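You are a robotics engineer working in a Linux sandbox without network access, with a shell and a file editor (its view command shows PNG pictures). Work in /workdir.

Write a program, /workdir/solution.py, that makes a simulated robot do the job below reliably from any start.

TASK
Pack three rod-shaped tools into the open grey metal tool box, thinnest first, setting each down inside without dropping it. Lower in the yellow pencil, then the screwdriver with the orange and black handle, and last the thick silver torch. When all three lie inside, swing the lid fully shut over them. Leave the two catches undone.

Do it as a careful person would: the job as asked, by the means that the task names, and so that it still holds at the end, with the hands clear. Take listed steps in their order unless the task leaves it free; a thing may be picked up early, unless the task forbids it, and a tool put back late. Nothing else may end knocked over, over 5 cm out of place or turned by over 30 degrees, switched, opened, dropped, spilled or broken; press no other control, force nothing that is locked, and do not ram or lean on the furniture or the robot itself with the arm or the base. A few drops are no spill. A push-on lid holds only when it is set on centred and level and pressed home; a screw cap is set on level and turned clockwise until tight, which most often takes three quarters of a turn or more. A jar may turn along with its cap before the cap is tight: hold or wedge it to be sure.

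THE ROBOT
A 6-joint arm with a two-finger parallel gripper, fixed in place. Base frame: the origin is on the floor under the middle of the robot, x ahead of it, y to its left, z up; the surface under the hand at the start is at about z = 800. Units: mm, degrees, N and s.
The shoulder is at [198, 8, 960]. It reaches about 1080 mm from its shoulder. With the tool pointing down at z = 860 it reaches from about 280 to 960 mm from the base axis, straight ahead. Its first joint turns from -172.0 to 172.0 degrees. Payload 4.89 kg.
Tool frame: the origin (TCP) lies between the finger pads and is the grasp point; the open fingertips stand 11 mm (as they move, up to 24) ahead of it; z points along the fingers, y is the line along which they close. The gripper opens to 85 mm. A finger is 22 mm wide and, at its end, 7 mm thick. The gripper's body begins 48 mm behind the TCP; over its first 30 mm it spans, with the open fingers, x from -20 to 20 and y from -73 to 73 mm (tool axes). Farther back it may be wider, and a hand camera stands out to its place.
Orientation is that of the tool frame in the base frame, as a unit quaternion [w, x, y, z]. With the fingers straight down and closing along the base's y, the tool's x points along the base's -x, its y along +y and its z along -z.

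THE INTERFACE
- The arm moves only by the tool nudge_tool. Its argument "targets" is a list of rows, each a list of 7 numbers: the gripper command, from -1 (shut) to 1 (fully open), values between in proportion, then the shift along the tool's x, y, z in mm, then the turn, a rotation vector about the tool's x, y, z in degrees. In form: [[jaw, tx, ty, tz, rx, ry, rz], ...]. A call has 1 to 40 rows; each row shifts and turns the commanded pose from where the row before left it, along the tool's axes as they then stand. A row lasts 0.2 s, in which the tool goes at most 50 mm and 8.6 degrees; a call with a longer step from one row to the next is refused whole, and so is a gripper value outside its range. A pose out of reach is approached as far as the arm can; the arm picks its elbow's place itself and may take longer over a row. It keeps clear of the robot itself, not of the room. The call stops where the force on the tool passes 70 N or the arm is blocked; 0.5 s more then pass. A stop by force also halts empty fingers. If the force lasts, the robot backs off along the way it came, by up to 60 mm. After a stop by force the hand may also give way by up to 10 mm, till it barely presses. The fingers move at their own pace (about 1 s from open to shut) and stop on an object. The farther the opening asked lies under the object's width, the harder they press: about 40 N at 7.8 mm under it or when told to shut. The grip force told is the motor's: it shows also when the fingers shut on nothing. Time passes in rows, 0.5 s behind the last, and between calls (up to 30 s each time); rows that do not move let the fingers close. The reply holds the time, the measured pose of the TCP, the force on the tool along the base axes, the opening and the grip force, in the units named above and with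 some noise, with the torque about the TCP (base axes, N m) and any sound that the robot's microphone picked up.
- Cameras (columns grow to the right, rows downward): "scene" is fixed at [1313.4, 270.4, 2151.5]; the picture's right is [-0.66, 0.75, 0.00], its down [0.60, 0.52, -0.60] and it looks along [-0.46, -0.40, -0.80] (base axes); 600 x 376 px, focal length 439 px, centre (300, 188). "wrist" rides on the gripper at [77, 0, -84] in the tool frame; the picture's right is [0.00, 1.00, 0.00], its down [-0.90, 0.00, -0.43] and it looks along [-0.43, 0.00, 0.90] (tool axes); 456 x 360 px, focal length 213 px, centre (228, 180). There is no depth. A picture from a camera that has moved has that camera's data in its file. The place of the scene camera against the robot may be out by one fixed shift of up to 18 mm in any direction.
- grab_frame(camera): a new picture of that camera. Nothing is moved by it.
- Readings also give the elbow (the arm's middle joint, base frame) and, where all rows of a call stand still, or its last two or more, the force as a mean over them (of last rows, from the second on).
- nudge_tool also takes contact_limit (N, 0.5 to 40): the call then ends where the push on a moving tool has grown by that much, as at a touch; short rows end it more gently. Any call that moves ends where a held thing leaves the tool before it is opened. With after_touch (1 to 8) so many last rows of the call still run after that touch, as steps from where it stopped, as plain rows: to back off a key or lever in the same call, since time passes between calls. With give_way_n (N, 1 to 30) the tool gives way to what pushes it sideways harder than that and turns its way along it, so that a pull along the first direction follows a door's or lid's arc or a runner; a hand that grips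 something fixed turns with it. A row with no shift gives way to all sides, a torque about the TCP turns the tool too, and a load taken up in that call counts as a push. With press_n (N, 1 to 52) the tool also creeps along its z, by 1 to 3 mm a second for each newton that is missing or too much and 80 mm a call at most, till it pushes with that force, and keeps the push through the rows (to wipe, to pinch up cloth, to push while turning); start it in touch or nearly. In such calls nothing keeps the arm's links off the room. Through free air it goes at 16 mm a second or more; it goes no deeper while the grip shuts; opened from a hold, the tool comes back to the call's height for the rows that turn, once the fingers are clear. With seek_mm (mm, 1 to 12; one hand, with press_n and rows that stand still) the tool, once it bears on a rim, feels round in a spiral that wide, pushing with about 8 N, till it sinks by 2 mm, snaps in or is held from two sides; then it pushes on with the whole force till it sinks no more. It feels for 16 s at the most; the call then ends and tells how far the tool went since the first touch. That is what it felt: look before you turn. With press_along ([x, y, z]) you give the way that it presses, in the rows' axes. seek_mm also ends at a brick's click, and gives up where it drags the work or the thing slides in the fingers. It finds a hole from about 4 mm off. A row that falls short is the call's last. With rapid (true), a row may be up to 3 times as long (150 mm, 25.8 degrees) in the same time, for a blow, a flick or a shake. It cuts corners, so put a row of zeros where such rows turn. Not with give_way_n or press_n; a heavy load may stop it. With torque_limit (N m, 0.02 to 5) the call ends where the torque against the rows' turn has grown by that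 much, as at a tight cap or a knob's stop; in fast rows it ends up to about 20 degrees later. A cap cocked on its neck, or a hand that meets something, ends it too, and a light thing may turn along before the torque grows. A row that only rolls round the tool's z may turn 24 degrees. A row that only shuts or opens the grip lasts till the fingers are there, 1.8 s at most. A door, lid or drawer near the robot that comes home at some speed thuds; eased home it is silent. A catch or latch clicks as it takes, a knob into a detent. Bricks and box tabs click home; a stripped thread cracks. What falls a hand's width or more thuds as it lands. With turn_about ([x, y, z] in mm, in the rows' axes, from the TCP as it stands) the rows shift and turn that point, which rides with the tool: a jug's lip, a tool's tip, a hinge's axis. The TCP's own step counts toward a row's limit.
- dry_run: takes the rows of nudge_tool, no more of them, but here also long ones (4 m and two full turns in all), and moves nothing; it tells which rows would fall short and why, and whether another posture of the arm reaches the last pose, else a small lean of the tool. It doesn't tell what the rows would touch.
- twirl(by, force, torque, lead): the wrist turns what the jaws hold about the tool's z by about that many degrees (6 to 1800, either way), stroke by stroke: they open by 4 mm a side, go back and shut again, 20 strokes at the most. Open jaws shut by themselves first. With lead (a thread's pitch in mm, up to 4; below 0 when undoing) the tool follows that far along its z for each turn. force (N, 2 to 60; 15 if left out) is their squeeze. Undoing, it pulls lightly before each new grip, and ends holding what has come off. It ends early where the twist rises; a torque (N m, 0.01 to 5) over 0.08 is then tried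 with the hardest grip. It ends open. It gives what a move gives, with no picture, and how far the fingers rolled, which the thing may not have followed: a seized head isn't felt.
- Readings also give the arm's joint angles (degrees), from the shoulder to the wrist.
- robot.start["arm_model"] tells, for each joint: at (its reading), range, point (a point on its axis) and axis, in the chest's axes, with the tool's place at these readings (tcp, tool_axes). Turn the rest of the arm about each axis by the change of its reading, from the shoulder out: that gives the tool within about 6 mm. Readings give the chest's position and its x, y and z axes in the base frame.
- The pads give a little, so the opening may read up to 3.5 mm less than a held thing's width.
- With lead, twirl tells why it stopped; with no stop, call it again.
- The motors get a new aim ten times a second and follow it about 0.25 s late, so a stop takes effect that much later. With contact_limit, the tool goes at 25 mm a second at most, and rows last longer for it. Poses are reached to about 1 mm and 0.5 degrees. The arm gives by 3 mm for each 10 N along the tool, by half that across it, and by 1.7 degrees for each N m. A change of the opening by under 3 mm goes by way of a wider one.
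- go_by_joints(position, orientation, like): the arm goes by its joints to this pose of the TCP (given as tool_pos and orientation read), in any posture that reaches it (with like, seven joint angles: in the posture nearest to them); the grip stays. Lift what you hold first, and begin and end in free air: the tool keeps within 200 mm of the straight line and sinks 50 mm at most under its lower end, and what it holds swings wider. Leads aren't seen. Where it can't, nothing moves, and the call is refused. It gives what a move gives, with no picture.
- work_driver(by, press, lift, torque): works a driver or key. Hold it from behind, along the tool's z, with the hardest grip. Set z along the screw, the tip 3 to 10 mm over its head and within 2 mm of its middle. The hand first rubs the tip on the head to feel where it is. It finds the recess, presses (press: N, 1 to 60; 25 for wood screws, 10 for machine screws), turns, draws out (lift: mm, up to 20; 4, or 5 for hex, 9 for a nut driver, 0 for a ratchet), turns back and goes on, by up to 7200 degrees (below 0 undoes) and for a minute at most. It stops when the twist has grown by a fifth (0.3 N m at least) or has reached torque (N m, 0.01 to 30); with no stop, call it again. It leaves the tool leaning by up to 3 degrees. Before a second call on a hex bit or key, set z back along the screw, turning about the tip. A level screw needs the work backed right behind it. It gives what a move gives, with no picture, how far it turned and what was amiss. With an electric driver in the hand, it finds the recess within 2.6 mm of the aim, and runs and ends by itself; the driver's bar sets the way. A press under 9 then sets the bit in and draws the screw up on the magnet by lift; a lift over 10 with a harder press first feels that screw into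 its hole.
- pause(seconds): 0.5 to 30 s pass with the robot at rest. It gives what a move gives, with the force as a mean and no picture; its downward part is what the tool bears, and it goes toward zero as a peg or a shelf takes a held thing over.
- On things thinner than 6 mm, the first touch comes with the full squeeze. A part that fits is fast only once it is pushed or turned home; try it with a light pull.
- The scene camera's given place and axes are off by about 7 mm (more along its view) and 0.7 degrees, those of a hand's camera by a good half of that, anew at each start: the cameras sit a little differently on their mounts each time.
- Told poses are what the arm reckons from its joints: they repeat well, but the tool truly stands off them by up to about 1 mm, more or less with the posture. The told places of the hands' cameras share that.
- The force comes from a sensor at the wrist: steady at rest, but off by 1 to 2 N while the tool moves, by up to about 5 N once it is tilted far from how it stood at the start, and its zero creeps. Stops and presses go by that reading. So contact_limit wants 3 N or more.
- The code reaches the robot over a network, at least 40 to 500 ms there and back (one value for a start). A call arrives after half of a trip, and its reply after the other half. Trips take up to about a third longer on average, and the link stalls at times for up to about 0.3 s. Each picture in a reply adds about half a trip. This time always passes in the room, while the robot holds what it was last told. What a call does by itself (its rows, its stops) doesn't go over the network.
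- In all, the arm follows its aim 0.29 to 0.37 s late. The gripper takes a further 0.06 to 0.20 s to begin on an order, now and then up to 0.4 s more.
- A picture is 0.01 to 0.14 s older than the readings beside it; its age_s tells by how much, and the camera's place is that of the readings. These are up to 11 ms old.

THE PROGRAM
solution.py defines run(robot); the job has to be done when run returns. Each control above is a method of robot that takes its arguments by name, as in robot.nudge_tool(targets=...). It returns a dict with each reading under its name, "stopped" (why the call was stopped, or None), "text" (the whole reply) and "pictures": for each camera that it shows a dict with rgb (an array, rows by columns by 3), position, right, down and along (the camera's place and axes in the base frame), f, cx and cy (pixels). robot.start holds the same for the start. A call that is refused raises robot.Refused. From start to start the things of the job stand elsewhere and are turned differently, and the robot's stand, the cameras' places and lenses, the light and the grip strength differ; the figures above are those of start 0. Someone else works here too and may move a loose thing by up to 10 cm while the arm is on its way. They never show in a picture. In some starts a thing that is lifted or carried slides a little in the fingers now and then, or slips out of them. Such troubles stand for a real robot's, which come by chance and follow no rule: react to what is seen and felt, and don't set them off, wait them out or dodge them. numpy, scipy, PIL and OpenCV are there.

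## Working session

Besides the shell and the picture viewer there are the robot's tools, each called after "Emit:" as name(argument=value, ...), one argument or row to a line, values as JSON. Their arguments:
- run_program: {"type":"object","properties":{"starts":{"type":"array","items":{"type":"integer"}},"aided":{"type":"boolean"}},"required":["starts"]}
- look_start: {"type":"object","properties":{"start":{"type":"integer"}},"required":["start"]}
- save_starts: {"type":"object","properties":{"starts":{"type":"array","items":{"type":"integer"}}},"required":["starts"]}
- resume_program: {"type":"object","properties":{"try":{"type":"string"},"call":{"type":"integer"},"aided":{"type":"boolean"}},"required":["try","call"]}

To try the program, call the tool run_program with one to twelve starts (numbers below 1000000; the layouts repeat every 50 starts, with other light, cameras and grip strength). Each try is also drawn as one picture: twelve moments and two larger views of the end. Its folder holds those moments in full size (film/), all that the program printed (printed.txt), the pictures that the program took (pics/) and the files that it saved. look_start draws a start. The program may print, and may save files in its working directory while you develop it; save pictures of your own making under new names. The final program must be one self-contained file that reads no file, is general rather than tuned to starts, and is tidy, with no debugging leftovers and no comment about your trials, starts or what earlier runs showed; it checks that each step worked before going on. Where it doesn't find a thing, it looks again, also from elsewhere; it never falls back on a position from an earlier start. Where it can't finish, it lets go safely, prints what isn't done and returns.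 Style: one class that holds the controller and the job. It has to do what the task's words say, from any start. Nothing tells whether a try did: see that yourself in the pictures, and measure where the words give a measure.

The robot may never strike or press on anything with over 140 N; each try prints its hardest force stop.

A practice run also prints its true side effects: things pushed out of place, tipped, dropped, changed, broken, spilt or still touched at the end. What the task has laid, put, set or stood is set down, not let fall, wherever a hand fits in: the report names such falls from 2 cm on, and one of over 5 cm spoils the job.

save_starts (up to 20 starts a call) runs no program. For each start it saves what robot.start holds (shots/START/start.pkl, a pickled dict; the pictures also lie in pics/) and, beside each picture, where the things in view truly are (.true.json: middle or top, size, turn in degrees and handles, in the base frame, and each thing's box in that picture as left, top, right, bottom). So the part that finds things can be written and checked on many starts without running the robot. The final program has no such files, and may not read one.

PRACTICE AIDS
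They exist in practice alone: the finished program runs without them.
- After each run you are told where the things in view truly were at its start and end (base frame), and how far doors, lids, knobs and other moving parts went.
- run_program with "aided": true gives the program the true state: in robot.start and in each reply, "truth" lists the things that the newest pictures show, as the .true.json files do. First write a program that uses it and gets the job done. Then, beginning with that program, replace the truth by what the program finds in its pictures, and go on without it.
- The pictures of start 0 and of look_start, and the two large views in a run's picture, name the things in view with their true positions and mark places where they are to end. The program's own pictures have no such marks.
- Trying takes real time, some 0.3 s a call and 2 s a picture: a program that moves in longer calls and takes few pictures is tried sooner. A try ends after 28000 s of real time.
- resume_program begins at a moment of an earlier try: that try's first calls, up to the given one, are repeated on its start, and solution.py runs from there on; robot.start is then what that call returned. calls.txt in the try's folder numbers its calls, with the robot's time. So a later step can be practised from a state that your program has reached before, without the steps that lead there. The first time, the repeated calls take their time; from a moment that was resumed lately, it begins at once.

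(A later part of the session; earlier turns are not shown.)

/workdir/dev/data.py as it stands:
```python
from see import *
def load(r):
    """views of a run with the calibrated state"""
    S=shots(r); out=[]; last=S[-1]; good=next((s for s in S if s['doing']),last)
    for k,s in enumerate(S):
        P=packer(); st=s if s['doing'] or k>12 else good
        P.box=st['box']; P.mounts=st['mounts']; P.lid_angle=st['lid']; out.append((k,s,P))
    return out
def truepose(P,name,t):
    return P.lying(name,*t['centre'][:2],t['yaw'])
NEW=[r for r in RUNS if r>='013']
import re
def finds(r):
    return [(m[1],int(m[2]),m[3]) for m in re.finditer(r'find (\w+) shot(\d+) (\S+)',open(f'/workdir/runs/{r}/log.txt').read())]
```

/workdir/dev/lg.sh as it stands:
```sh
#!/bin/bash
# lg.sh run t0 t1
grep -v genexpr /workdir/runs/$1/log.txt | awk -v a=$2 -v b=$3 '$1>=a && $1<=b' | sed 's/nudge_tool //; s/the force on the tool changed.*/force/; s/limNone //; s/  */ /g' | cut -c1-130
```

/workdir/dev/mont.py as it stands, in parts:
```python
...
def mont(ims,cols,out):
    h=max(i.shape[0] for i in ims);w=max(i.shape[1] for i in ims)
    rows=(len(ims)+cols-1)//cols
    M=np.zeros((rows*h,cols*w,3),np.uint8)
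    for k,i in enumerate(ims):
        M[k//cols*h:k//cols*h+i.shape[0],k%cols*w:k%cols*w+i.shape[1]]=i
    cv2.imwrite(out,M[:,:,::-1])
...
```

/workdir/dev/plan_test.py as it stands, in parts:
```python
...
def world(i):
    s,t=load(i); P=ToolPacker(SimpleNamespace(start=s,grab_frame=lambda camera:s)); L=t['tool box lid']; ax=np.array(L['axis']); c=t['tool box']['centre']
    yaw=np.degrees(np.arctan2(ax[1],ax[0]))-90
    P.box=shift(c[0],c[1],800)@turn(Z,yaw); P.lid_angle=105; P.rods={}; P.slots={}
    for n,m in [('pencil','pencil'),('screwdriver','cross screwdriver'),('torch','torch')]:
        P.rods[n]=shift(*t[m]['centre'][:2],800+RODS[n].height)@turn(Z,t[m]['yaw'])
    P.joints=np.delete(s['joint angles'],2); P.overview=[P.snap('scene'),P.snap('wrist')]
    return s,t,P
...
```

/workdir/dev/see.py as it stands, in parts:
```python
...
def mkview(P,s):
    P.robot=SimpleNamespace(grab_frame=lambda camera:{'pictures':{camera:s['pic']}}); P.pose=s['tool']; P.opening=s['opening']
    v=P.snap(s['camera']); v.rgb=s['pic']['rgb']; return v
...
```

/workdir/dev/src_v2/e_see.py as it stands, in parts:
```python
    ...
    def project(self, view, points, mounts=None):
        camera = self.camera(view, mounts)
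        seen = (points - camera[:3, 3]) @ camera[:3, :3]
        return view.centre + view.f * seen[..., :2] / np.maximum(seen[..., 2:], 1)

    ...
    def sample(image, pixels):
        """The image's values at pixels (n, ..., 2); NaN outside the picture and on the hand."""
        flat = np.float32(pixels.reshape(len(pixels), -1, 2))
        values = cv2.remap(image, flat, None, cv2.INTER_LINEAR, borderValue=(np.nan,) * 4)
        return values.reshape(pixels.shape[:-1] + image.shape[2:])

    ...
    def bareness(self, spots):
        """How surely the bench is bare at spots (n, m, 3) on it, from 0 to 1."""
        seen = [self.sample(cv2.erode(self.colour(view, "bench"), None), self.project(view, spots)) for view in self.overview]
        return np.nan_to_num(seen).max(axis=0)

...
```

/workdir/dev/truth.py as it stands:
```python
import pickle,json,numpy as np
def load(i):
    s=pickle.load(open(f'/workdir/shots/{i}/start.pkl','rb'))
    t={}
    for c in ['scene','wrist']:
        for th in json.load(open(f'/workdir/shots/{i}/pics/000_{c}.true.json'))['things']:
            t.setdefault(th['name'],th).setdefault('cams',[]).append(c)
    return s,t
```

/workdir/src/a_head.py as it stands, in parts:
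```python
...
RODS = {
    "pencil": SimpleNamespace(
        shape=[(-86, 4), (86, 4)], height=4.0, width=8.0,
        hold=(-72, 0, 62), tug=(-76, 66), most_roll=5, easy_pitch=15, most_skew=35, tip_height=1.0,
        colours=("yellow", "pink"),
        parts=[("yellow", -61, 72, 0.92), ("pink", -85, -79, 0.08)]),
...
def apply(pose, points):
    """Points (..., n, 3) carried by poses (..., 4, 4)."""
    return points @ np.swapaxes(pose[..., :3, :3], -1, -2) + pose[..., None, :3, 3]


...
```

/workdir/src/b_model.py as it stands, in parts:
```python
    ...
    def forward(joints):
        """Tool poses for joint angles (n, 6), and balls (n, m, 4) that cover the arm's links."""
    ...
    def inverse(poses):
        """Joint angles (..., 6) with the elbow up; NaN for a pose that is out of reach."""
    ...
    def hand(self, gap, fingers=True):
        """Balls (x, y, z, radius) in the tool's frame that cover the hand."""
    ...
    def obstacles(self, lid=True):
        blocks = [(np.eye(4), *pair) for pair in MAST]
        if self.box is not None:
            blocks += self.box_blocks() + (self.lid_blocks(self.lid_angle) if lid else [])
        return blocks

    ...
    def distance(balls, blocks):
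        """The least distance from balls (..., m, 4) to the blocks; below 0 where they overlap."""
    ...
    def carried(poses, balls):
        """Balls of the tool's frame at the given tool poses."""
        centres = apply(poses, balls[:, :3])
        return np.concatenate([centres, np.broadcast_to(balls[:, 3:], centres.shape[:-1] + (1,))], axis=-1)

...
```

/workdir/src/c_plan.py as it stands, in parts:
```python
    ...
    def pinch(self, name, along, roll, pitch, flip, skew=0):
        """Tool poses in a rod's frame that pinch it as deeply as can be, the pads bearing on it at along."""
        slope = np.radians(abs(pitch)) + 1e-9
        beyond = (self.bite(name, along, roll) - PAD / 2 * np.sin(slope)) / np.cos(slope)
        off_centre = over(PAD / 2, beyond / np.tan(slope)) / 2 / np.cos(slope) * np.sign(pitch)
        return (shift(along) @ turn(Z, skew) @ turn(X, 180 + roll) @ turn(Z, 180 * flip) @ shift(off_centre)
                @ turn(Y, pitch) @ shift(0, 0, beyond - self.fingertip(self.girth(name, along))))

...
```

Emit:
run_program(
  starts=[112,162,114,164,155,173],
  aided=true,
)

```text
start 112: the program ran to its end; ended at 395 s after 118 calls; force stops 0; side effects: none; picture: runs/022_start112/film.png
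truly, at the start (base frame, mm): pencil middle [288.0, -353.0, 804.0], turned 19.0 degrees; tool box middle [450.0, -651.0, 866.0], turned -90.0 degrees; cross screwdriver middle [519.0, -836.0, 815.0], turned -171.0 degrees; torch middle [369.0, -180.0, 822.0], turned 147.0 degrees; tool box lid middle [450.0, -810.0, 1025.0], turned to 105.0 degrees (shut 0.0, open 105.0)
truly, at the end (base frame, mm): tool box middle [450.0, -651.0, 866.0], turned -90.0 degrees; tool box lid middle [450.0, -646.0, 962.0], turned to -0.0 degrees (shut 0.0, open 105.0); right tool box catch middle [340.0, -520.0, 891.0], turned to 80.0 degrees (shut 0.0, open 80.0); left tool box catch middle [560.0, -520.0, 891.0], turned to 80.0 degrees (shut 0.0, open 80.0)
truly, parts that move: tool box lid turns from 0 (shut) to 105 (open) degrees: 105 at the start, -0 to 105 on the way, -0 at the end; right tool box catch turns from 0 (shut) to 80 (open) degrees: 80 at the start, 80 to 80 on the way, 80 at the end; left tool box catch turns from 0 (shut) to 80 (open) degrees: 80 at the start, 80 to 80 on the way, 80 at the end; meter on key slides from 0 (shut) to 2 (open) mm: -0 at the start, -0 to -0 on the way, -0 at the end; gauge plunger slides from 0 (shut) to 40 (open) mm: -0 at the start, -0 to -0 on the way, -0 at the end
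87 PICK FAILED pencil
174 DRAG screwdriver [86. 19. 67.  1. -0.] [-245.  -35.]
The three tools lie in the box and its lid is shut.
real 369s

start 162: the program ran to its end; ended at 182 s after 52 calls; force stops 0; side effects: none; picture: runs/022_start162/film.png
truly, at the start (base frame, mm): pencil middle [288.0, -353.0, 804.0], turned 19.0 degrees; tool box middle [450.0, -651.0, 866.0], turned -90.0 degrees; cross screwdriver middle [519.0, -836.0, 815.0], turned -170.0 degrees; torch middle [369.0, -180.0, 822.0], turned 147.0 degrees; tool box lid middle [450.0, -810.0, 1025.0], turned to 105.0 degrees (shut 0.0, open 105.0)
truly, at the end (base frame, mm): pencil middle [340.0, -643.0, 807.0], turned 133.0 degrees; tool box middle [450.0, -651.0, 866.0], turned -90.0 degrees; cross screwdriver middle [519.0, -836.0, 815.0], turned -170.0 degrees; torch middle [369.0, -180.0, 822.0], turned 147.0 degrees; tool box lid middle [450.0, -810.0, 1025.0], turned to 105.0 degrees (shut 0.0, open 105.0); meter on key middle [528.0, -1020.0, 825.0], slid to -0.0 (shut 0.0, open 2.0); moisture meter middle [560.0, -1020.0, 813.0], turned -90.0 degrees; rubber stamp middle [530.0, -1110.0, 839.0], turned -82.0 degrees; ink pad middle [570.0, -1220.0, 808.0], turned -90.0 degrees; tin of wax middle [715.0, -1040.0, 814.0], turned -90.0 degrees; right tool box catch middle [340.0, -520.0, 891.0], turned to 80.0 degrees (shut 0.0, open 80.0)
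truly, parts that move: tool box lid turns from 0 (shut) to 105 (open) degrees: 105 at the start, 105 to 105 on the way, 105 at the end; left tool box catch turns from 0 (shut) to 80 (open) degrees: 80 at the start, 80 to 80 on the way, 80 at the end; right tool box catch turns from 0 (shut) to 80 (open) degrees: 80 at the start, 80 to 80 on the way, 80 at the end; meter on key slides from 0 (shut) to 2 (open) mm: -0 at the start, -0 to -0 on the way, -0 at the end
Stopped: the screwdriver is out of reach. Not done: screwdriver into the box, torch into the box, shut the lid.
real 240s

start 114: the program ran to its end; ended at 407 s after 118 calls; force stops 0; side effects: none; picture: runs/022_start114/film.png
truly, at the start (base frame, mm): pencil middle [267.0, -335.0, 804.0], turned 58.0 degrees; tool box middle [450.0, -651.0, 866.0], turned -90.0 degrees; cross screwdriver middle [465.0, -843.0, 815.0], turned 26.0 degrees; torch middle [353.0, -155.0, 822.0], turned 126.0 degrees; tool box lid middle [450.0, -810.0, 1025.0], turned to 105.0 degrees (shut 0.0, open 105.0)
truly, at the end (base frame, mm): tool box middle [450.0, -651.0, 866.0], turned -90.0 degrees; tool box lid middle [450.0, -646.0, 962.0], turned to -0.0 degrees (shut 0.0, open 105.0); right tool box catch middle [340.0, -520.0, 891.0], turned to 80.0 degrees (shut 0.0, open 80.0); left tool box catch middle [560.0, -520.0, 891.0], turned to 80.0 degrees (shut 0.0, open 80.0)
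truly, parts that move: tool box lid turns from 0 (shut) to 105 (open) degrees: 105 at the start, -0 to 105 on the way, -0 at the end; left tool box catch turns from 0 (shut) to 80 (open) degrees: 80 at the start, 80 to 80 on the way, 80 at the end; right tool box catch turns from 0 (shut) to 80 (open) degrees: 80 at the start, 80 to 80 on the way, 80 at the end; gauge plunger slides from 0 (shut) to 40 (open) mm: -0 at the start, -0 to -0 on the way, -0 at the end; meter on key slides from 0 (shut) to 2 (open) mm: -0 at the start, -0 to -0 on the way, -0 at the end
142 DRAG screwdriver [-82. -19.  47.   0.  -4.] [-175.   -1.]
280 PICK FAILED torch
The three tools lie in the box and its lid is shut.
real 385s

start 164: the program ran to its end; ended at 280 s after 89 calls; force stops 0; side effects: screwdriver on the floor; screwdriver was dropped, not set down; picture: runs/022_start164/film.png
truly, at the start (base frame, mm): pencil middle [267.0, -335.0, 804.0], turned 58.0 degrees; tool box middle [450.0, -651.0, 866.0], turned -90.0 degrees; cross screwdriver middle [465.0, -843.0, 815.0], turned 26.0 degrees; torch middle [353.0, -155.0, 822.0], turned 126.0 degrees; tool box lid middle [450.0, -810.0, 1025.0], turned to 105.0 degrees (shut 0.0, open 105.0)
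truly, at the end (base frame, mm): pencil middle [561.0, -658.0, 807.0], turned 134.0 degrees; tool box middle [450.0, -651.0, 866.0], turned -90.0 degrees; torch middle [353.0, -155.0, 822.0], turned 126.0 degrees; tool box lid middle [450.0, -810.0, 1025.0], turned to 105.0 degrees (shut 0.0, open 105.0); left tool box catch middle [560.0, -520.0, 891.0], turned to 80.0 degrees (shut 0.0, open 80.0); right tool box catch middle [340.0, -520.0, 891.0], turned to 80.0 degrees (shut 0.0, open 80.0); wood crumb middle [554.0, -444.0, 802.0], turned 63.0 degrees; wood crumb middle [534.0, -388.0, 802.0], turned -68.0 degrees; wood crumb middle [572.0, -410.0, 802.0], turned -65.0 degrees; wood crumb middle [611.0, -443.0, 802.0], turned -47.0 degrees; wood crumb middle [596.0, -389.0, 802.0], turned -40.0 degrees; wood crumb middle [637.0, -416.0, 802.0], turned 61.0 degrees; wood crumb middle [656.0, -389.0, 802.0], turned -52.0 degrees; wood crumb middle [677.0, -441.0, 802.0], turned 5.0 degrees; wood crumb middle [701.0, -417.0, 802.0], turned 55.0 degrees; wood crumb middle [716.0, -390.0, 802.0], turned 82.0 degrees
truly, parts that move: tool box lid turns from 0 (shut) to 105 (open) degrees: 105 at the start, 105 to 105 on the way, 105 at the end; left tool box catch turns from 0 (shut) to 80 (open) degrees: 80 at the start, 80 to 80 on the way, 80 at the end; right tool box catch turns from 0 (shut) to 80 (open) degrees: 80 at the start, 80 to 80 on the way, 80 at the end; gauge plunger slides from 0 (shut) to 40 (open) mm: -0 at the start, -0 to -0 on the way, -0 at the end; meter on key slides from 0 (shut) to 2 (open) mm: -0 at the start, -0 to -0 on the way, -0 at the end; gauge clear key slides from 0 (shut) to 2 (open) mm: -0 at the start, -0 to -0 on the way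, -0 at the end
162 DRAG screwdriver [-82. -20.  47.   0.  -5.] [-280.   34.]
197 inhand screwdriver err [ 8.  5. -1.] yaw 3
201   #62 nudge_tool rows1 limNone -> [  92.9 -846.4  830.9] F[1.  0.6 0.3] gap46.1  ['heard: thud, thud']
Stopped: the screwdriver was not found. Not done: screwdriver into the box, torch into the box, shut the lid.
real 304s

start 155: the program ran to its end; ended at 490 s after 142 calls; force stops 0; side effects: none; picture: runs/022_start155/film.png
truly, at the start (base frame, mm): pencil middle [578.0, 437.0, 804.0], turned -124.0 degrees; tool box middle [712.0, 264.0, 866.0], turned 148.0 degrees; cross screwdriver middle [943.0, -47.0, 815.0], turned -50.0 degrees; torch middle [445.0, 504.0, 822.0], turned -27.0 degrees; tool box lid middle [577.0, 349.0, 1025.0], turned to 105.0 degrees (shut 0.0, open 105.0)
truly, at the end (base frame, mm): tool box middle [712.0, 264.0, 866.0], turned 148.0 degrees; tool box lid middle [716.0, 261.0, 962.0], turned to -0.0 degrees (shut 0.0, open 105.0); left tool box catch middle [764.0, 101.0, 891.0], turned to 80.0 degrees (shut 0.0, open 80.0); right tool box catch middle [881.0, 287.0, 891.0], turned to 80.0 degrees (shut 0.0, open 80.0)
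truly, parts that move: tool box lid turns from 0 (shut) to 105 (open) degrees: 105 at the start, -0 to 105 on the way, -0 at the end; left tool box catch turns from 0 (shut) to 80 (open) degrees: 80 at the start, 80 to 80 on the way, 80 at the end; right tool box catch turns from 0 (shut) to 80 (open) degrees: 80 at the start, 80 to 80 on the way, 80 at the end; gauge plunger slides from 0 (shut) to 40 (open) mm: -0 at the start, -0 to -0 on the way, -0 at the end
66 DRAG pencil [ 66.  -0. -31.   0. -27.] [-104.  -72.]
83 PICK FAILED pencil
92 DRAG pencil [ 42.   0. -22.   0. -35.] [-34.  69.]
124 PICK FAILED pencil
134 DRAG pencil [ 59.   2. -19.   0. -18.] [-105.   35.]
363 PICK FAILED torch
The three tools lie in the box and its lid is shut.
real 400s

start 173: the program ran to its end; ended at 393 s after 123 calls; force stops 0; side effects: none; picture: runs/022_start173/film.png
truly, at the start (base frame, mm): pencil middle [650.0, -175.0, 804.0], turned 177.0 degrees; tool box middle [664.0, -382.0, 866.0], turned 77.0 degrees; cross screwdriver middle [564.0, -849.0, 815.0], turned 125.0 degrees; torch middle [696.0, -7.0, 822.0], turned 67.0 degrees; tool box lid middle [700.0, -226.0, 1025.0], turned to 105.0 degrees (shut 0.0, open 105.0)
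truly, at the end (base frame, mm): tool box middle [664.0, -381.0, 866.0], turned 77.0 degrees; tool box lid middle [663.0, -386.0, 962.0], turned to -0.0 degrees (shut 0.0, open 105.0); left tool box catch middle [528.0, -484.0, 891.0], turned to 80.0 degrees (shut 0.0, open 80.0); right tool box catch middle [742.0, -534.0, 891.0], turned to 80.0 degrees (shut 0.0, open 80.0)
truly, parts that move: tool box lid turns from 0 (shut) to 105 (open) degrees: 105 at the start, -0 to 105 on the way, -0 at the end; left tool box catch turns from 0 (shut) to 80 (open) degrees: 80 at the start, 80 to 80 on the way, 80 at the end; right tool box catch turns from 0 (shut) to 80 (open) degrees: 80 at the start, 80 to 80 on the way, 80 at the end; gauge plunger slides from 0 (shut) to 40 (open) mm: -0 at the start, -0 to -0 on the way, -0 at the end
62 DRAG pencil [  0.   1. -21.   0. -35.] [-36.  69.]
82 PICK FAILED pencil
89 DRAG pencil [-76.  -0. -49.   0. -35.] [-37.  99.]
The three tools lie in the box and its lid is shut.
real 357s
```

```bash
cd /workdir; dev/lg.sh 022_start162 130 190 | grep -v "#" | cut -c1-100;  dev/lg.sh 022_start155 66 135 | grep -v "rows1 ->" | cut -c1-100; cd dev; cat > bare.py <<'E'
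from data import *
ims=[]
for r in sys.argv[1:]:
    D=load(r); P=D[8][2]; P.overview=[mkview(P,s) for k,s,_ in D[:5]]
    x,y=np.meshgrid(np.arange(1300,-500,-5.),np.arange(1300,-1300,-5.),indexing='ij'); sp=np.dstack([x,y,0*x+800])
    for v in P.overview[1:4:2]+P.overview[4:]:
        im=np.uint8(np.nan_to_num(P.sample(np.float32(v.rgb),P.project(v,sp)))); ims.append(im)
    b=np.uint8(255*P.bareness(sp)); ims.append(np.dstack([b]*3))
mont(ims,4,'v.png')
E
python3 bare.py 022_start164 022_start155
```

```text
 138.2 check_box [ 449.2 -650.4] lid 105 support 0.68 err [-0.6 -0.8] 0.1 true lid 105.0
 138.2 find pencil shot11 pack m0.69 [ 340. -642.] off 2 err 1 z807
 163.6 find screwdriver shot18 locate m0.39 [ 366. -655.] err 365 z815
 176.3 find screwdriver shot19 locate m0.26 [ 309. -653.] err 369 z815
 181.1 find screwdriver shot20 locate m0.83 [ 516. -836.] err 3 z815
 181.1 pick screwdriver none
 76.0 #16 rows14 -> [457.7 327.4 916.4] F[ 1. 0. -0.1] gap31.9 
 80.1 #17 rows7 lim10 -> [505.6 358.7 861.8] F[ 0.8 -0.1 -0.7] gap31.9 
 80.1 find pencil shot8 still_there m0.59 [548. 367.] off 234 err 168 z804
 83.0 #19 rows4 -> [456.7 327.2 916. ] F[ 1.8 -0.4 -0.9] gap31.9 
 83.0 PICK FAILED pencil
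 90.0 #20 rows26 -> [494.7 453.4 972. ] F[ 0.3 0.5 -0.7] gap31.9 
 91.8 find pencil shot9 locate m0.89 [539. 346.] err 2 z804
 91.8 DRAG pencil [ 42. 0. -22. 0. -35.] [-34. 69.]
 104.0 #24 rows25 -> [440.7 270.4 927.9] F[ 1.1 0.8 -1.2] gap32.3 
 108.2 #25 rows7 lim10 -> [484.7 294.5 865.8] F[ 0.7 0.3 -0.5] gap32.3 
 108.2 find pencil shot10 still_there m0.47 [538. 343.] off 3 err 2 z804
 112.4 #27 rows5 lim10 -> [514.4 309.6 828.3] F[ 0.9 -0.4 -0.3] gap32.3 
 112.4 find pencil shot11 still_there m0.42 [541. 347.] off 2 err 4 z804
 116.0 #29 rows5 lim4 -> [514.1 310. 825.9] F[ 1.2 0.1 -0.4] gap32.3 stopped in row 5: force
 123.9 #33 rows7 -> [440.3 270.8 921.2] F[ 1.5 0.6 -1.2] gap31.9 
 123.9 PICK FAILED pencil
 131.5 #34 rows29 -> [453.1 368.4 970.7] F[ 0.2 0.8 -0.8] gap31.9 
 133.5 find pencil shot12 locate m0.89 [547. 337.] err 1 z804
 133.5 DRAG pencil [ 59. 2. -19. 0. -18.] [-105. 35.]
```

View /workdir/dev/v.png

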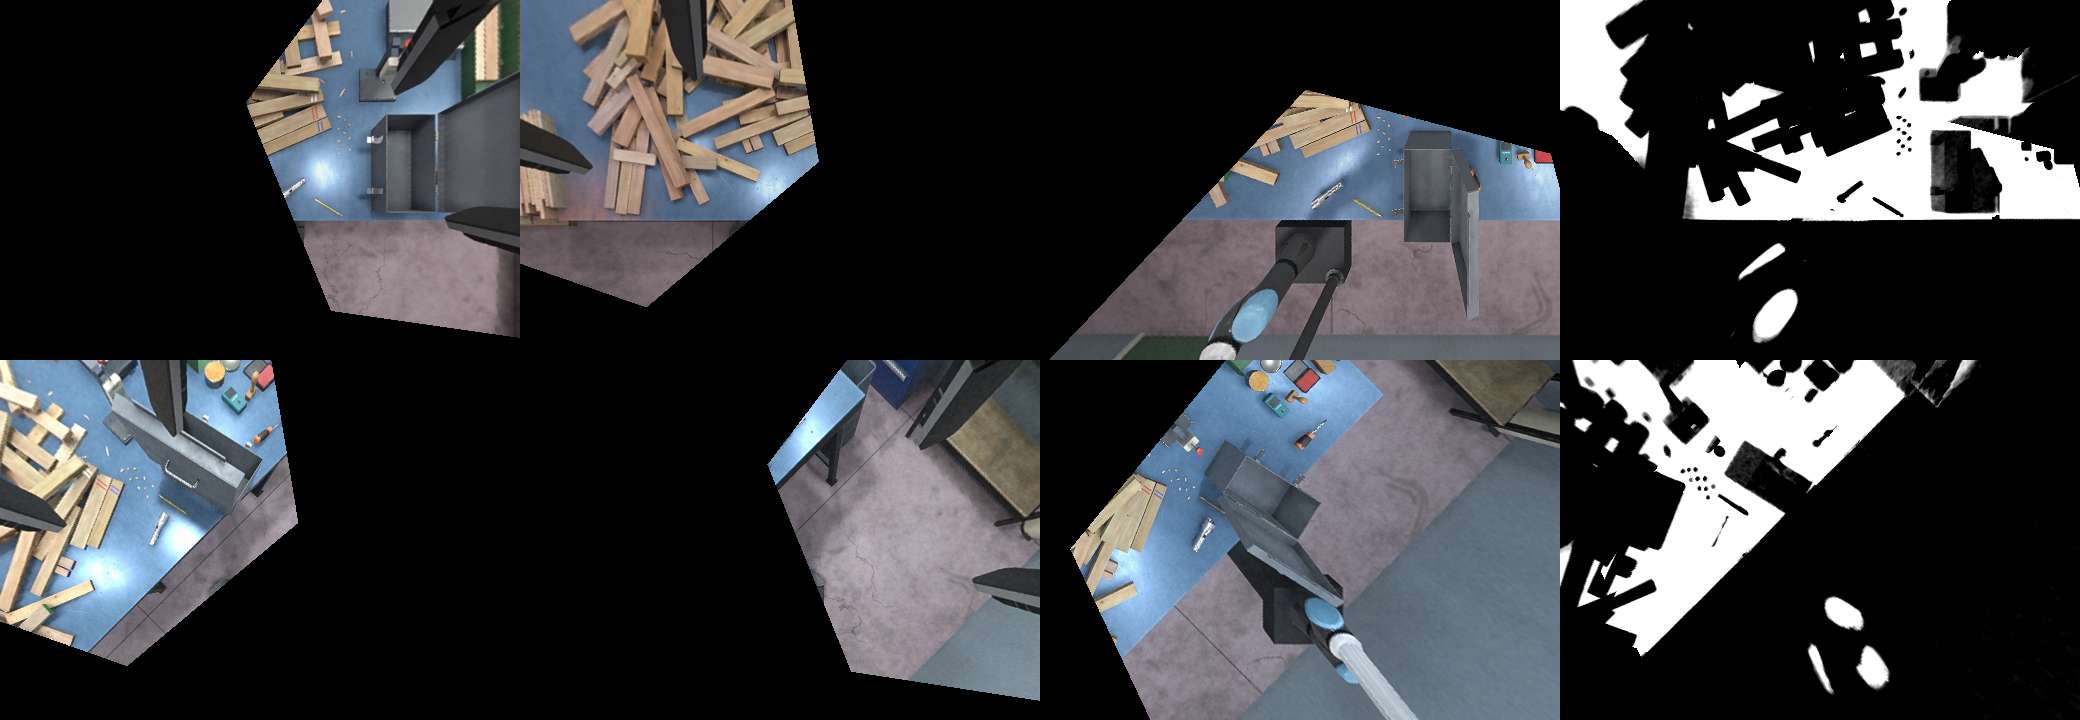

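```bash
cd /workdir/dev; cat > t3.py <<'E'
from plan_test import *
s,t,P=world(12); n='screwdriver'; spec=RODS[n]; rod=P.rods[n]; P.rods.pop('pencil')
for g in [(86,22,71,1,2),(80,22,71,1,2),(80,0,60,1,0),(75,20,60,1,0),(75,-30,70,1,-20),(60,20,60,1,0)]:
    j=P.inverse((rod@P.pinch(n,*g))[None]); 
    if np.isnan(j).any(): print(g,'nan'); continue
    pose,links=P.forward(j); B=np.concatenate([links,P.carried(pose,P.hand(30))],axis=1)[0]
    d=np.array([[P.distance(b[None],[k]) for k in P.obstacles()] for b in B]); o=np.dstack(np.unravel_index(np.argsort(d,axis=None),d.shape))[0][:4]
    print(g,j.round(),[(int(a),int(b),round(float(d[a,b])),apply(np.linalg.inv(P.box),B[a:a+1,:3])[0].round().tolist()) for a,b in o],links.shape)
E
python3 t3.py; ls ../runs/022_start112/film
```

```text
(86, 22, 71, 1, 2) [[-90.  74.  41. 104.  18.  56.]] [(77, 8, 5, [170.0, -96.0, 123.0]), (38, 4, 5, [88.0, -252.0, 118.0]), (38, 3, 6, [88.0, -252.0, 118.0]), (38, 8, 8, [88.0, -252.0, 118.0])] (1, 40, 4)
(80, 22, 71, 1, 2) [[-89.  74.  41. 106.  18.  57.]] [(38, 4, 0, [86.0, -247.0, 115.0]), (38, 3, 2, [86.0, -247.0, 115.0]), (77, 8, 4, [169.0, -90.0, 123.0]), (38, 8, 5, [86.0, -247.0, 115.0])] (1, 40, 4)
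(80, 0, 60, 1, 0) [[-88.  75.  30.  93.  31.  76.]] [(38, 8, -17, [108.0, -230.0, 172.0]), (30, 8, -13, [134.0, -229.0, 166.0]), (31, 8, -13, [134.0, -229.0, 166.0]), (32, 8, -11, [166.0, -228.0, 160.0])] (1, 40, 4)
(75, 20, 60, 1, 0) [[-88.  69.  49. 126.  28.  76.]] [(38, 4, -15, [62.0, -232.0, 122.0]), (32, 8, -12, [121.0, -230.0, 130.0]), (33, 8, -12, [154.0, -229.0, 134.0]), (30, 4, -11, [88.0, -231.0, 125.0])] (1, 40, 4)
(75, -30, 70, 1, -20) [[-89.  74.  45. 124.  17. 127.]] [(38, 4, -2, [71.0, -245.0, 83.0]), (31, 4, 3, [97.0, -245.0, 85.0]), (30, 4, 3, [97.0, -245.0, 85.0]), (30, 3, 3, [97.0, -245.0, 85.0])] (1, 40, 4)
(60, 20, 60, 1, 0) [[-87.  70.  48. 128.  28.  78.]] [(38, 4, -28, [60.0, -219.0, 118.0]), (32, 8, -25, [119.0, -217.0, 128.0]), (33, 8, -25, [151.0, -215.0, 133.0]), (31, 4, -24, [86.0, -218.0, 122.0])] (1, 40, 4)
00_0s.png
01_11s.png
02_64s.png
03_87s.png
04_114s.png
05_142s.png
06_167s.png
07_203s.png
08_247s.png
09_296s.png
10_352s.png
11_395s.png
```

```bash
cd /workdir; ls; wc -l src/*.py; cat dev/build.sh; cat src/a_head.py
```

```text
dev
pics
runs
shots
solution.py
src
start0
  173 src/a_head.py
  168 src/b_model.py
  330 src/c_plan.py
   45 src/d_move.py
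  252 src/e_see.py
  274 src/f_job.py
 1242 total
#!/bin/bash
cd /workdir
case $1 in
 aided) cat src/a_head.py src/b_model.py src/c_plan.py src/d_move.py src/f_job.py dev/aided.py > solution.py;;
 dev) cat src/a_head.py src/b_model.py src/c_plan.py src/d_move.py src/e_see.py src/f_job.py dev/logged.py > solution.py;;
 final) cat src/a_head.py src/b_model.py src/c_plan.py src/d_move.py src/e_see.py src/f_job.py > solution.py;;
esac
python3 -c "import solution"
"""Pack a pencil, a screwdriver and a torch into a tool box and swing its lid shut.

Lengths are in mm, angles in degrees, poses are 4 x 4 matrices in the base frame.
The box's frame lies on the bench under its middle, x towards the hinge and y along it.
The lid's frame lies on the hinge, x towards the lid's free edge and z out of its top.
A rod's frame lies in the middle of its axis, x towards its point or lens.
"""
import itertools
from types import SimpleNamespace

import cv2
import numpy as np
from scipy import ndimage
from scipy.optimize import least_squares
from scipy.sparse.csgraph import dijkstra
from scipy.spatial.transform import Rotation

X, Y, Z = np.eye(3)
BENCH = 800.0
CARRY_HEIGHT = BENCH + 260      # above whatever else stands on the bench

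# The arm
SHOULDER = np.array([60.0, 0.0, 960.0])
UPPER_ARM, FOREARM, ELBOW_OFFSET, WRIST_OFFSET, WRIST, HAND = 425, 392, 7, 127, 100, 242
JOINT_MIN = np.array([-140, -45, 9, -60, 14, -171])
JOINT_MAX = np.array([115, 105, 160, 267, 166, 171])
JOINT_LEVER = np.array([14, 12, 9, 5, 5, 2])    # about how far a degree moves the hand
FULL_GAP, PAD = 85.0, 22.0
SURVEY = [(q1, -8, 58, 58, 90, 0) for q1 in (-68, -14, 40)]
CAMERA_IN_HAND = np.array([[0, -0.9026, -0.4305, 77], [1, 0, 0, 0],
                           [0, -0.4305, 0.9026, -84], [0, 0, 0, 1]])
MOUNT_PLAY = np.repeat([(14, 0.7), (0.7, 0.4)], 3, axis=1)       # shifts and turns; scene and wrist camera
MAST = [((-120, -195, 0), (-70, -145, 1500)), ((-125, -260, 1490), (-30, -80, 1585))]

# The box
BOX_X, BOX_Y, BOX_Z, WALL, FLOOR = 100.0, 200.0, 130.0, 2.0, 3.0
HINGE_X, LID_OPEN, LID_REACH, LID_DEPTH = 101.5, 105.0, 201.0, 40.0
LIP_REACH, LIP_Y, LIP_THICK = 214.0, 141.0, 5.0
BAR_REACH, BAR_HEIGHT, BAR_Y, BAR_THICK = 101.5, 68.0, 66.0, 9.0
LID_TIPS = 56.0                 # from here on the lid comes down by its own weight
LID_APPROACH = 55.0
LID_ANGLES = (0, 4, 8, 15, 25, *range(60, 106, 3))
BOX_SEEN = 0.45                 # the support of its edges from which on it counts as measured
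HIDING_PLACES = [(0, 0), (200, -130), (200, 130), (0, 300), (0, -300), (-220, 0)]

# The rods. shape: (x, radius) along the axis. hold: the first, best and last x to carry it by;
# tug: the first and last x to drag it by. width: where it is held. most_roll, easy_pitch: how far
# the hand may lean across and along it. most_skew: how far the closing fingers may swivel it.
# tip_height: what the fingertips keep from the ground. parts: (colour, first x, last x, weight in the match).
RODS = {
    "pencil": SimpleNamespace(
        shape=[(-86, 4), (86, 4)], height=4.0, width=8.0,
        hold=(-72, 0, 62), tug=(-76, 66), most_roll=5, easy_pitch=15, most_skew=35, tip_height=1.0,
        colours=("yellow", "pink"),
        parts=[("yellow", -61, 72, 0.92), ("pink", -85, -79, 0.08)]),
    "screwdriver": SimpleNamespace(
        shape=[(-103, 12), (-92, 16), (-50, 16), (-24, 12.5), (0, 13), (1, 3), (99, 3)], height=15.5, width=31.0,
        hold=(-74, -48, -20), tug=(-82, 86), most_roll=32, easy_pitch=30, most_skew=15, tip_height=3.0,
        colours=("orange", "black", "steel"),
        parts=[("orange", -20, -4, 0.35), ("orange", -98, -91, 0.2), ("black", -82, -30, 0.3), ("steel", 12, 82, 0.15)]),
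    "torch": SimpleNamespace(
        shape=[(-84, 14), (24, 14), (47, 21), (86, 21)], height=21.5, width=29.0,
        hold=(-50, -20, 5), tug=(-70, 5), most_roll=28, easy_pitch=30, most_skew=15, tip_height=4.0,
        colours=("steel", "relief"),
        parts=[("steel", -78, -10, 0.3), ("steel", 26, 76, 0.3), ("relief", -78, 10, 0.2), ("relief", 26, 68, 0.2)]),
}
UNSEEN = 0.2                                            # the match that a hidden part counts for
ROD_SEEN, ROD_LIKELY, ROD_GLIMPSED, ROD_LOST = 0.62, 0.48, 0.4, 0.2     # grades of a match
GRASP_PLAY, RELEASE_PLAY = 24.0, 14.0       # how much wider than a rod the fingers open
AWKWARD = 30.0                              # the cost of a grip from which on the rod is dragged out first
DRAG_HEIGHT = 8.0
MOST_SETTLING = 42.0                        # no rod is let go higher than this above its rest
GRIP_SPREAD = (12, 5, 8, 0)                 # steps of the search for along, roll, pitch and flip
PLACING_SPREAD = (10, 20, 12, 7, 3)         # for x, y, yaw, roll and tilt
LOOK_SPREAD = (7, 7, 15, 0.1, 4, 4)         # for two leans, spin, distance and two aims


class Stuck(Exception):
    """A step of the job cannot be done."""


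def unit(v):
    return v / np.linalg.norm(v, axis=-1, keepdims=True)


def dot(a, b):
    return np.sum(a * b, axis=-1)


def shift(x=0.0, y=0.0, z=0.0):
    """Translations; the arguments may be arrays."""
    offset = np.stack(np.broadcast_arrays(x, y, z), axis=-1)
    pose = np.tile(np.eye(4), offset.shape[:-1] + (1, 1))
    pose[..., :3, 3] = offset
    return pose


def turn(axis, degrees):
    """Rotations about an axis through the origin; the angle may be an array."""
    angles = np.asarray(np.radians(degrees))[..., None, None]
    cross = np.zeros((4, 4))
    cross[:3, :3] = np.cross(np.eye(3), axis)
    return np.eye(4) + np.sin(angles) * cross + (1 - np.cos(angles)) * (cross @ cross)


def apply(pose, points):
    """Points (..., n, 3) carried by poses (..., 4, 4)."""
    return points @ np.swapaxes(pose[..., :3, :3], -1, -2) + pose[..., None, :3, 3]


def between(start, end, count):
    """Poses on the straight way from start to end, the start left out."""
    parts = np.arange(1, count + 1)[:, None] / count
    swing = Rotation.from_matrix(start[:3, :3].T @ end[:3, :3]).as_rotvec()
    poses = shift(*(start[:3, 3] + parts * (end[:3, 3] - start[:3, 3])).T)
    poses[:, :3, :3] = start[:3, :3] @ Rotation.from_rotvec(parts * swing).as_matrix()
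    return poses


def apart(a, b):
    """Distance and angle between two poses."""
    cosine = (np.trace(a[:3, :3].T @ b[:3, :3]) - 1) / 2
    return np.linalg.norm(a[:3, 3] - b[:3, 3]), np.degrees(np.arccos(np.clip(cosine, -1, 1)))


def grid(*choices):
    """Every combination of the choices, as one array per choice."""
    return np.array(list(itertools.product(*choices)), float).T


def over(value, limit):
    return np.maximum(value - limit, 0)


def cramp(room):
    """A cost for having little room."""
    return 0.7 * over(22, room) + 3 * over(12, room) + 25 * over(5, room)


def search(cost, seeds, spread, keep=32, rounds=8):
    """Improve the cheapest seeds (n, k) by random steps, giving ever more of them to the best.

    cost takes k arrays. Returns the improved seeds and their costs, cheapest first.
    """
    random = np.random.default_rng(0)
    costs = np.concatenate([cost(*part.T) for part in np.array_split(seeds, 1 + len(seeds) // 2000)])
    best, costs = seeds[np.argsort(costs)[:keep]], np.sort(costs)[:keep]
    for alive in np.geomspace(len(best), min(len(best), 4), rounds).astype(int):
        shape = (alive, 24 * keep // alive, len(spread))
        steps = random.normal(0, spread, shape) * (random.random(shape) < 0.5)
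        steps *= np.r_[0, np.geomspace(0.1, 2, shape[1] - 1)][:, None]
        tried = best[:alive, None] + steps
        outcome = cost(*tried.reshape(-1, len(spread)).T).reshape(shape[:2])
        best[:alive], costs[:alive] = tried[np.arange(alive), outcome.argmin(axis=1)], outcome.min(axis=1)
        best, costs = best[np.argsort(costs)], np.sort(costs)
    return best, costs


class ToolPacker:
    """The controller and the job."""

    def __init__(self, robot):
        self.robot = robot
        self.gap = FULL_GAP         # the opening that the fingers were last told
        self.mounts = np.zeros((2, 6))      # how the cameras sit against their told places
        self.likely_mounts = np.zeros((2, 6))
        self.box, self.lid_angle = None, LID_OPEN
        self.rods, self.slots = {}, {}
        self.overview = []          # pictures of the whole bench
        self.load = None            # the held rod's name and how it was picked
        self.read(robot.start)
```

```bash
cd /workdir; cat src/b_model.py
```

```text
    # ------------------------------------------------------------------ arm model

    @staticmethod
    def forward(joints):
        """Tool poses for joint angles (n, 6), and balls (n, m, 4) that cover the arm's links."""
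        q1, q2, q3, q4, q5, q6 = np.radians(joints).T[..., None]
        ahead, left = np.cos(q1) * X + np.sin(q1) * Y, np.cos(q1) * Y - np.sin(q1) * X
        elbow = SHOULDER + ELBOW_OFFSET * left + UPPER_ARM * (np.sin(q2) * ahead + np.cos(q2) * Z)
        wrist1 = elbow + FOREARM * (np.sin(q2 + q3) * ahead + np.cos(q2 + q3) * Z)
        wrist2 = wrist1 + WRIST_OFFSET * left
        link = np.cos(q2 + q3 - q4) * ahead - np.sin(q2 + q3 - q4) * Z
        wrist3 = wrist2 + WRIST * link
        z = np.cos(q5) * left - np.sin(q5) * np.cross(link, left)
        x = np.sin(q6) * np.cross(link, z) - np.cos(q6) * link
        poses = shift(*(wrist3 + HAND * z).T)
        poses[:, :3, :3] = np.stack([x, np.cross(z, x), z], axis=-1)
        thin = elbow + 0.3 * (wrist1 - elbow)
        caps = elbow + 165 * left, wrist1 - 28 * left, wrist2 - 26 * link, wrist3 - 26 * z
        links = [(SHOULDER + 138 * left, elbow + 131 * left, 60, 7), (caps[0], elbow + 70 * left, 75, 2),
                 (elbow, thin, 58, 3), (thin, wrist1, 41, 14), (wrist1, wrist2, 42, 5), (wrist2, wrist3, 42, 4),
                 (wrist3, wrist3 + 25 * z, 42, 2), *((cap, cap, 47, 1) for cap in caps[1:])]
        balls = [np.c_[a + part * (b - a), np.full(len(a), radius)]
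                 for a, b, radius, count in links for part in np.linspace(0, 1, count)]
        return poses, np.stack(balls, axis=1)

    @staticmethod
    def inverse(poses):
        """Joint angles (..., 6) with the elbow up; NaN for a pose that is out of reach."""
        x, z = poses[..., :3, 0], poses[..., :3, 2]
        wrist3 = poses[..., :3, 3] - HAND * z - SHOULDER
        with np.errstate(invalid="ignore", divide="ignore"):
            q1 = np.arctan2(wrist3[..., 1], wrist3[..., 0]) - np.arcsin(
                (ELBOW_OFFSET + WRIST_OFFSET) / np.hypot(wrist3[..., 0], wrist3[..., 1]))
            cos1, sin1 = np.cos(q1)[..., None], np.sin(q1)[..., None]
            ahead, left = cos1 * X + sin1 * Y, cos1 * Y - sin1 * X
            link = unit(np.cross(z, left))
            wrist1 = wrist3 - WRIST * link
            out, up = dot(wrist1, ahead), wrist1[..., 2]
            q3 = np.arccos((out ** 2 + up ** 2 - UPPER_ARM ** 2 - FOREARM ** 2) / (2 * UPPER_ARM * FOREARM))
            q2 = np.arctan2(out, up) - np.arctan2(FOREARM * np.sin(q3), UPPER_ARM + FOREARM * np.cos(q3))
            q4 = q2 + q3 - np.arctan2(-link[..., 2], dot(link, ahead))
            q6 = np.arctan2(dot(x, np.cross(link, z)), -dot(x, link))
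            joints = np.degrees(np.stack([q1, q2, q3, q4, np.arccos(dot(z, left)), q6], axis=-1))
            joints[..., 3] = (joints[..., 3] + 76) % 360 - 76
            joints[~np.all((joints > JOINT_MIN) & (joints < JOINT_MAX), axis=-1)] = np.nan
        return joints

    @staticmethod
    def strain(joints):
        """A cost for postures that are stretched, folded or near a joint's end."""
        cost = (over(28, joints[..., 2]) + over(joints[..., 2], 145) + over(abs(joints[..., 4] - 90), 55)
                + over(abs(joints[..., 5]), 155))
        return np.where(np.isnan(cost), np.inf, cost)

    @staticmethod
    def fingertip(gap):
        """How far the fingertips stand ahead of the TCP; they swing on links."""
        return np.sqrt(57.0 ** 2 - (gap / 2 - 5) ** 2) - 32.5

    def hand(self, gap, fingers=True):
        """Balls (x, y, z, radius) in the tool's frame that cover the hand."""
        y, tip = gap / 2, self.fingertip(gap)
        knuckle = np.array([0, min(57 + 0.15 * gap, 63), -62 - 0.31 * gap, 9])
        joint = np.array([0, y + 26, tip - 49, 11])
        side = [knuckle, joint, (knuckle + joint) / 2, (0, 12, -68, 19), (0, 24, -86, 19)]
        if fingers:
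            side += [(x, y + 4, tip - 4, 4) for x in (-7, 0, 7)]
            side += [(x, y + 7, tip - back, 7.5) for x in (-4, 4) for back in (15, 25, 35)]
            side += [(x, y + 7, tip - 45, 10) for x in (-9, 9)]
        middle = [(0, 0, z, 43) for z in (-125, -155, -188)]
        middle += [(-43, 0, -90, 21), (-43, 0, -108, 21), (81, 0, -100, 23), (52, 0, -116, 12)]
        return np.vstack([side, np.array(side) * (1, -1, 1, 1), middle])

    @staticmethod
    def girth(name, along):
        """How thick a rod is for fingers that take it at a place along it."""
        return 2 * np.interp(np.add.outer(along, (-15, 0, 15)), *np.transpose(RODS[name].shape)).max(axis=-1)

    @staticmethod
    def rod_balls(name, pose):
        """Balls that cover a rod at a pose."""
        xs, radii = np.array(RODS[name].shape, float).T
        along = np.linspace(xs[0] + radii[0] / 2, xs[-1] - radii[-1] / 2, 16)
        return np.c_[apply(pose, np.outer(along, X)), np.interp(along, xs, radii)]

    @staticmethod
    def lid_on_box(angle):
        return shift(HINGE_X, 0, BOX_Z) @ turn(Y, angle) @ turn(Z, 180)

    def lid_pose(self, angle):
        return self.box @ self.lid_on_box(angle)

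    def box_blocks(self):
        """The box's walls and catches as blocks: (pose, lower corner, upper corner)."""
        x, y, z = BOX_X, BOX_Y, BOX_Z
        corners = [((-x, -y, 0), (WALL - x, y, z)), ((x - WALL, -y, 0), (x + 3, y, z + 3)),
                   ((-x, -y, 0), (x, WALL - y, z)), ((-x, y - WALL, 0), (x, y, z)),
                   ((-x - 68, -126, 72), (-x, -92, 112)), ((-x - 68, 92, 72), (-x, 126, 112))]
        return [(self.box, *pair) for pair in corners]

    def lid_blocks(self, angle):
        corners = [((0, -BOX_Y, 0), (LID_REACH, BOX_Y, LID_DEPTH)),
                   ((0, -LIP_Y, 0), (LIP_REACH, LIP_Y, LIP_THICK)),
                   ((BAR_REACH - 6, -BAR_Y, 0), (BAR_REACH + 6, BAR_Y, BAR_HEIGHT + 5))]
        return [(self.lid_pose(angle), *pair) for pair in corners]

    def rod_blocks(self, rods=None, but=None, only=None):
        blocks = []
        for name, pose in (rods or self.rods).items():
            if name != but and only in (None, name):
                blocks += [(pose, (x0, -max(r0, r1), -max(r0, r1)), (x1, max(r0, r1), max(r0, r1)))
                           for (x0, r0), (x1, r1) in itertools.pairwise(RODS[name].shape)]
        return blocks

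    def obstacles(self, lid=True):
        blocks = [(np.eye(4), *pair) for pair in MAST]
        if self.box is not None:
            blocks += self.box_blocks() + (self.lid_blocks(self.lid_angle) if lid else [])
        return blocks

    @staticmethod
    def distance(balls, blocks):
        """The least distance from balls (..., m, 4) to the blocks; below 0 where they overlap."""
        least = np.full(balls.shape[:-2], 1000.0)
        for pose, low, high in blocks:
            local = apply(np.linalg.inv(pose), balls[..., :3])
            outside = np.maximum(np.maximum(low - local, local - high), 0)
            least = np.minimum(least, np.min(np.sqrt(dot(outside, outside)) - balls[..., 3], axis=-1))
        return least

    @staticmethod
    def hidden(eyes, points, blocks):
        """Whether blocks stand between the eyes and the points."""
        covered = False
        for pose, low, high in blocks:
            start, end = ((v - pose[:3, 3]) @ pose[:3, :3] for v in (eyes, points))
            a, b = ((corner - start) / (end - start + 1e-9) for corner in (low, high))
            enter, leave = np.minimum(a, b).max(axis=-1), np.maximum(a, b).min(axis=-1)
            covered = covered | (np.maximum(enter, 0) < np.minimum(leave, 1 - 3 / np.linalg.norm(end - start, axis=-1)))
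        return covered

    @staticmethod
    def carried(poses, balls):
        """Balls of the tool's frame at the given tool poses."""
        centres = apply(poses, balls[:, :3])
        return np.concatenate([centres, np.broadcast_to(balls[:, 3:], centres.shape[:-1] + (1,))], axis=-1)

    def clearance(self, joints, body, blocks):
        """The room that the arm and the balls of body have in postures (n, 6); below 0 if they have none."""
        room = np.full(len(joints), -100.0)
        valid = ~np.isnan(joints[:, 0])
        if valid.any():
            poses, links = self.forward(joints[valid])
            body = self.carried(poses, body)
            bulky = np.concatenate([links, body[:, body[0, :, 3] > 21.5]], axis=1)
            stand = [(np.eye(4), SHOULDER - (75, 75, 900), SHOULDER + 75)]
            room[valid] = np.min([self.distance(np.concatenate([links, body], axis=1), blocks),
                                  self.distance(body, stand),
                                  np.min(bulky[..., 2] - bulky[..., 3], axis=1) - BENCH], axis=0)
        return room

    def passage(self, poses, body, blocks):
        """The room along a string of tool poses; below 0 if the arm cannot follow it smoothly."""
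        joints = self.inverse(poses)
        if not np.all(abs(np.diff(joints, axis=0)) < 40):
            return -100.0
        return self.clearance(joints, body, blocks).min()
```

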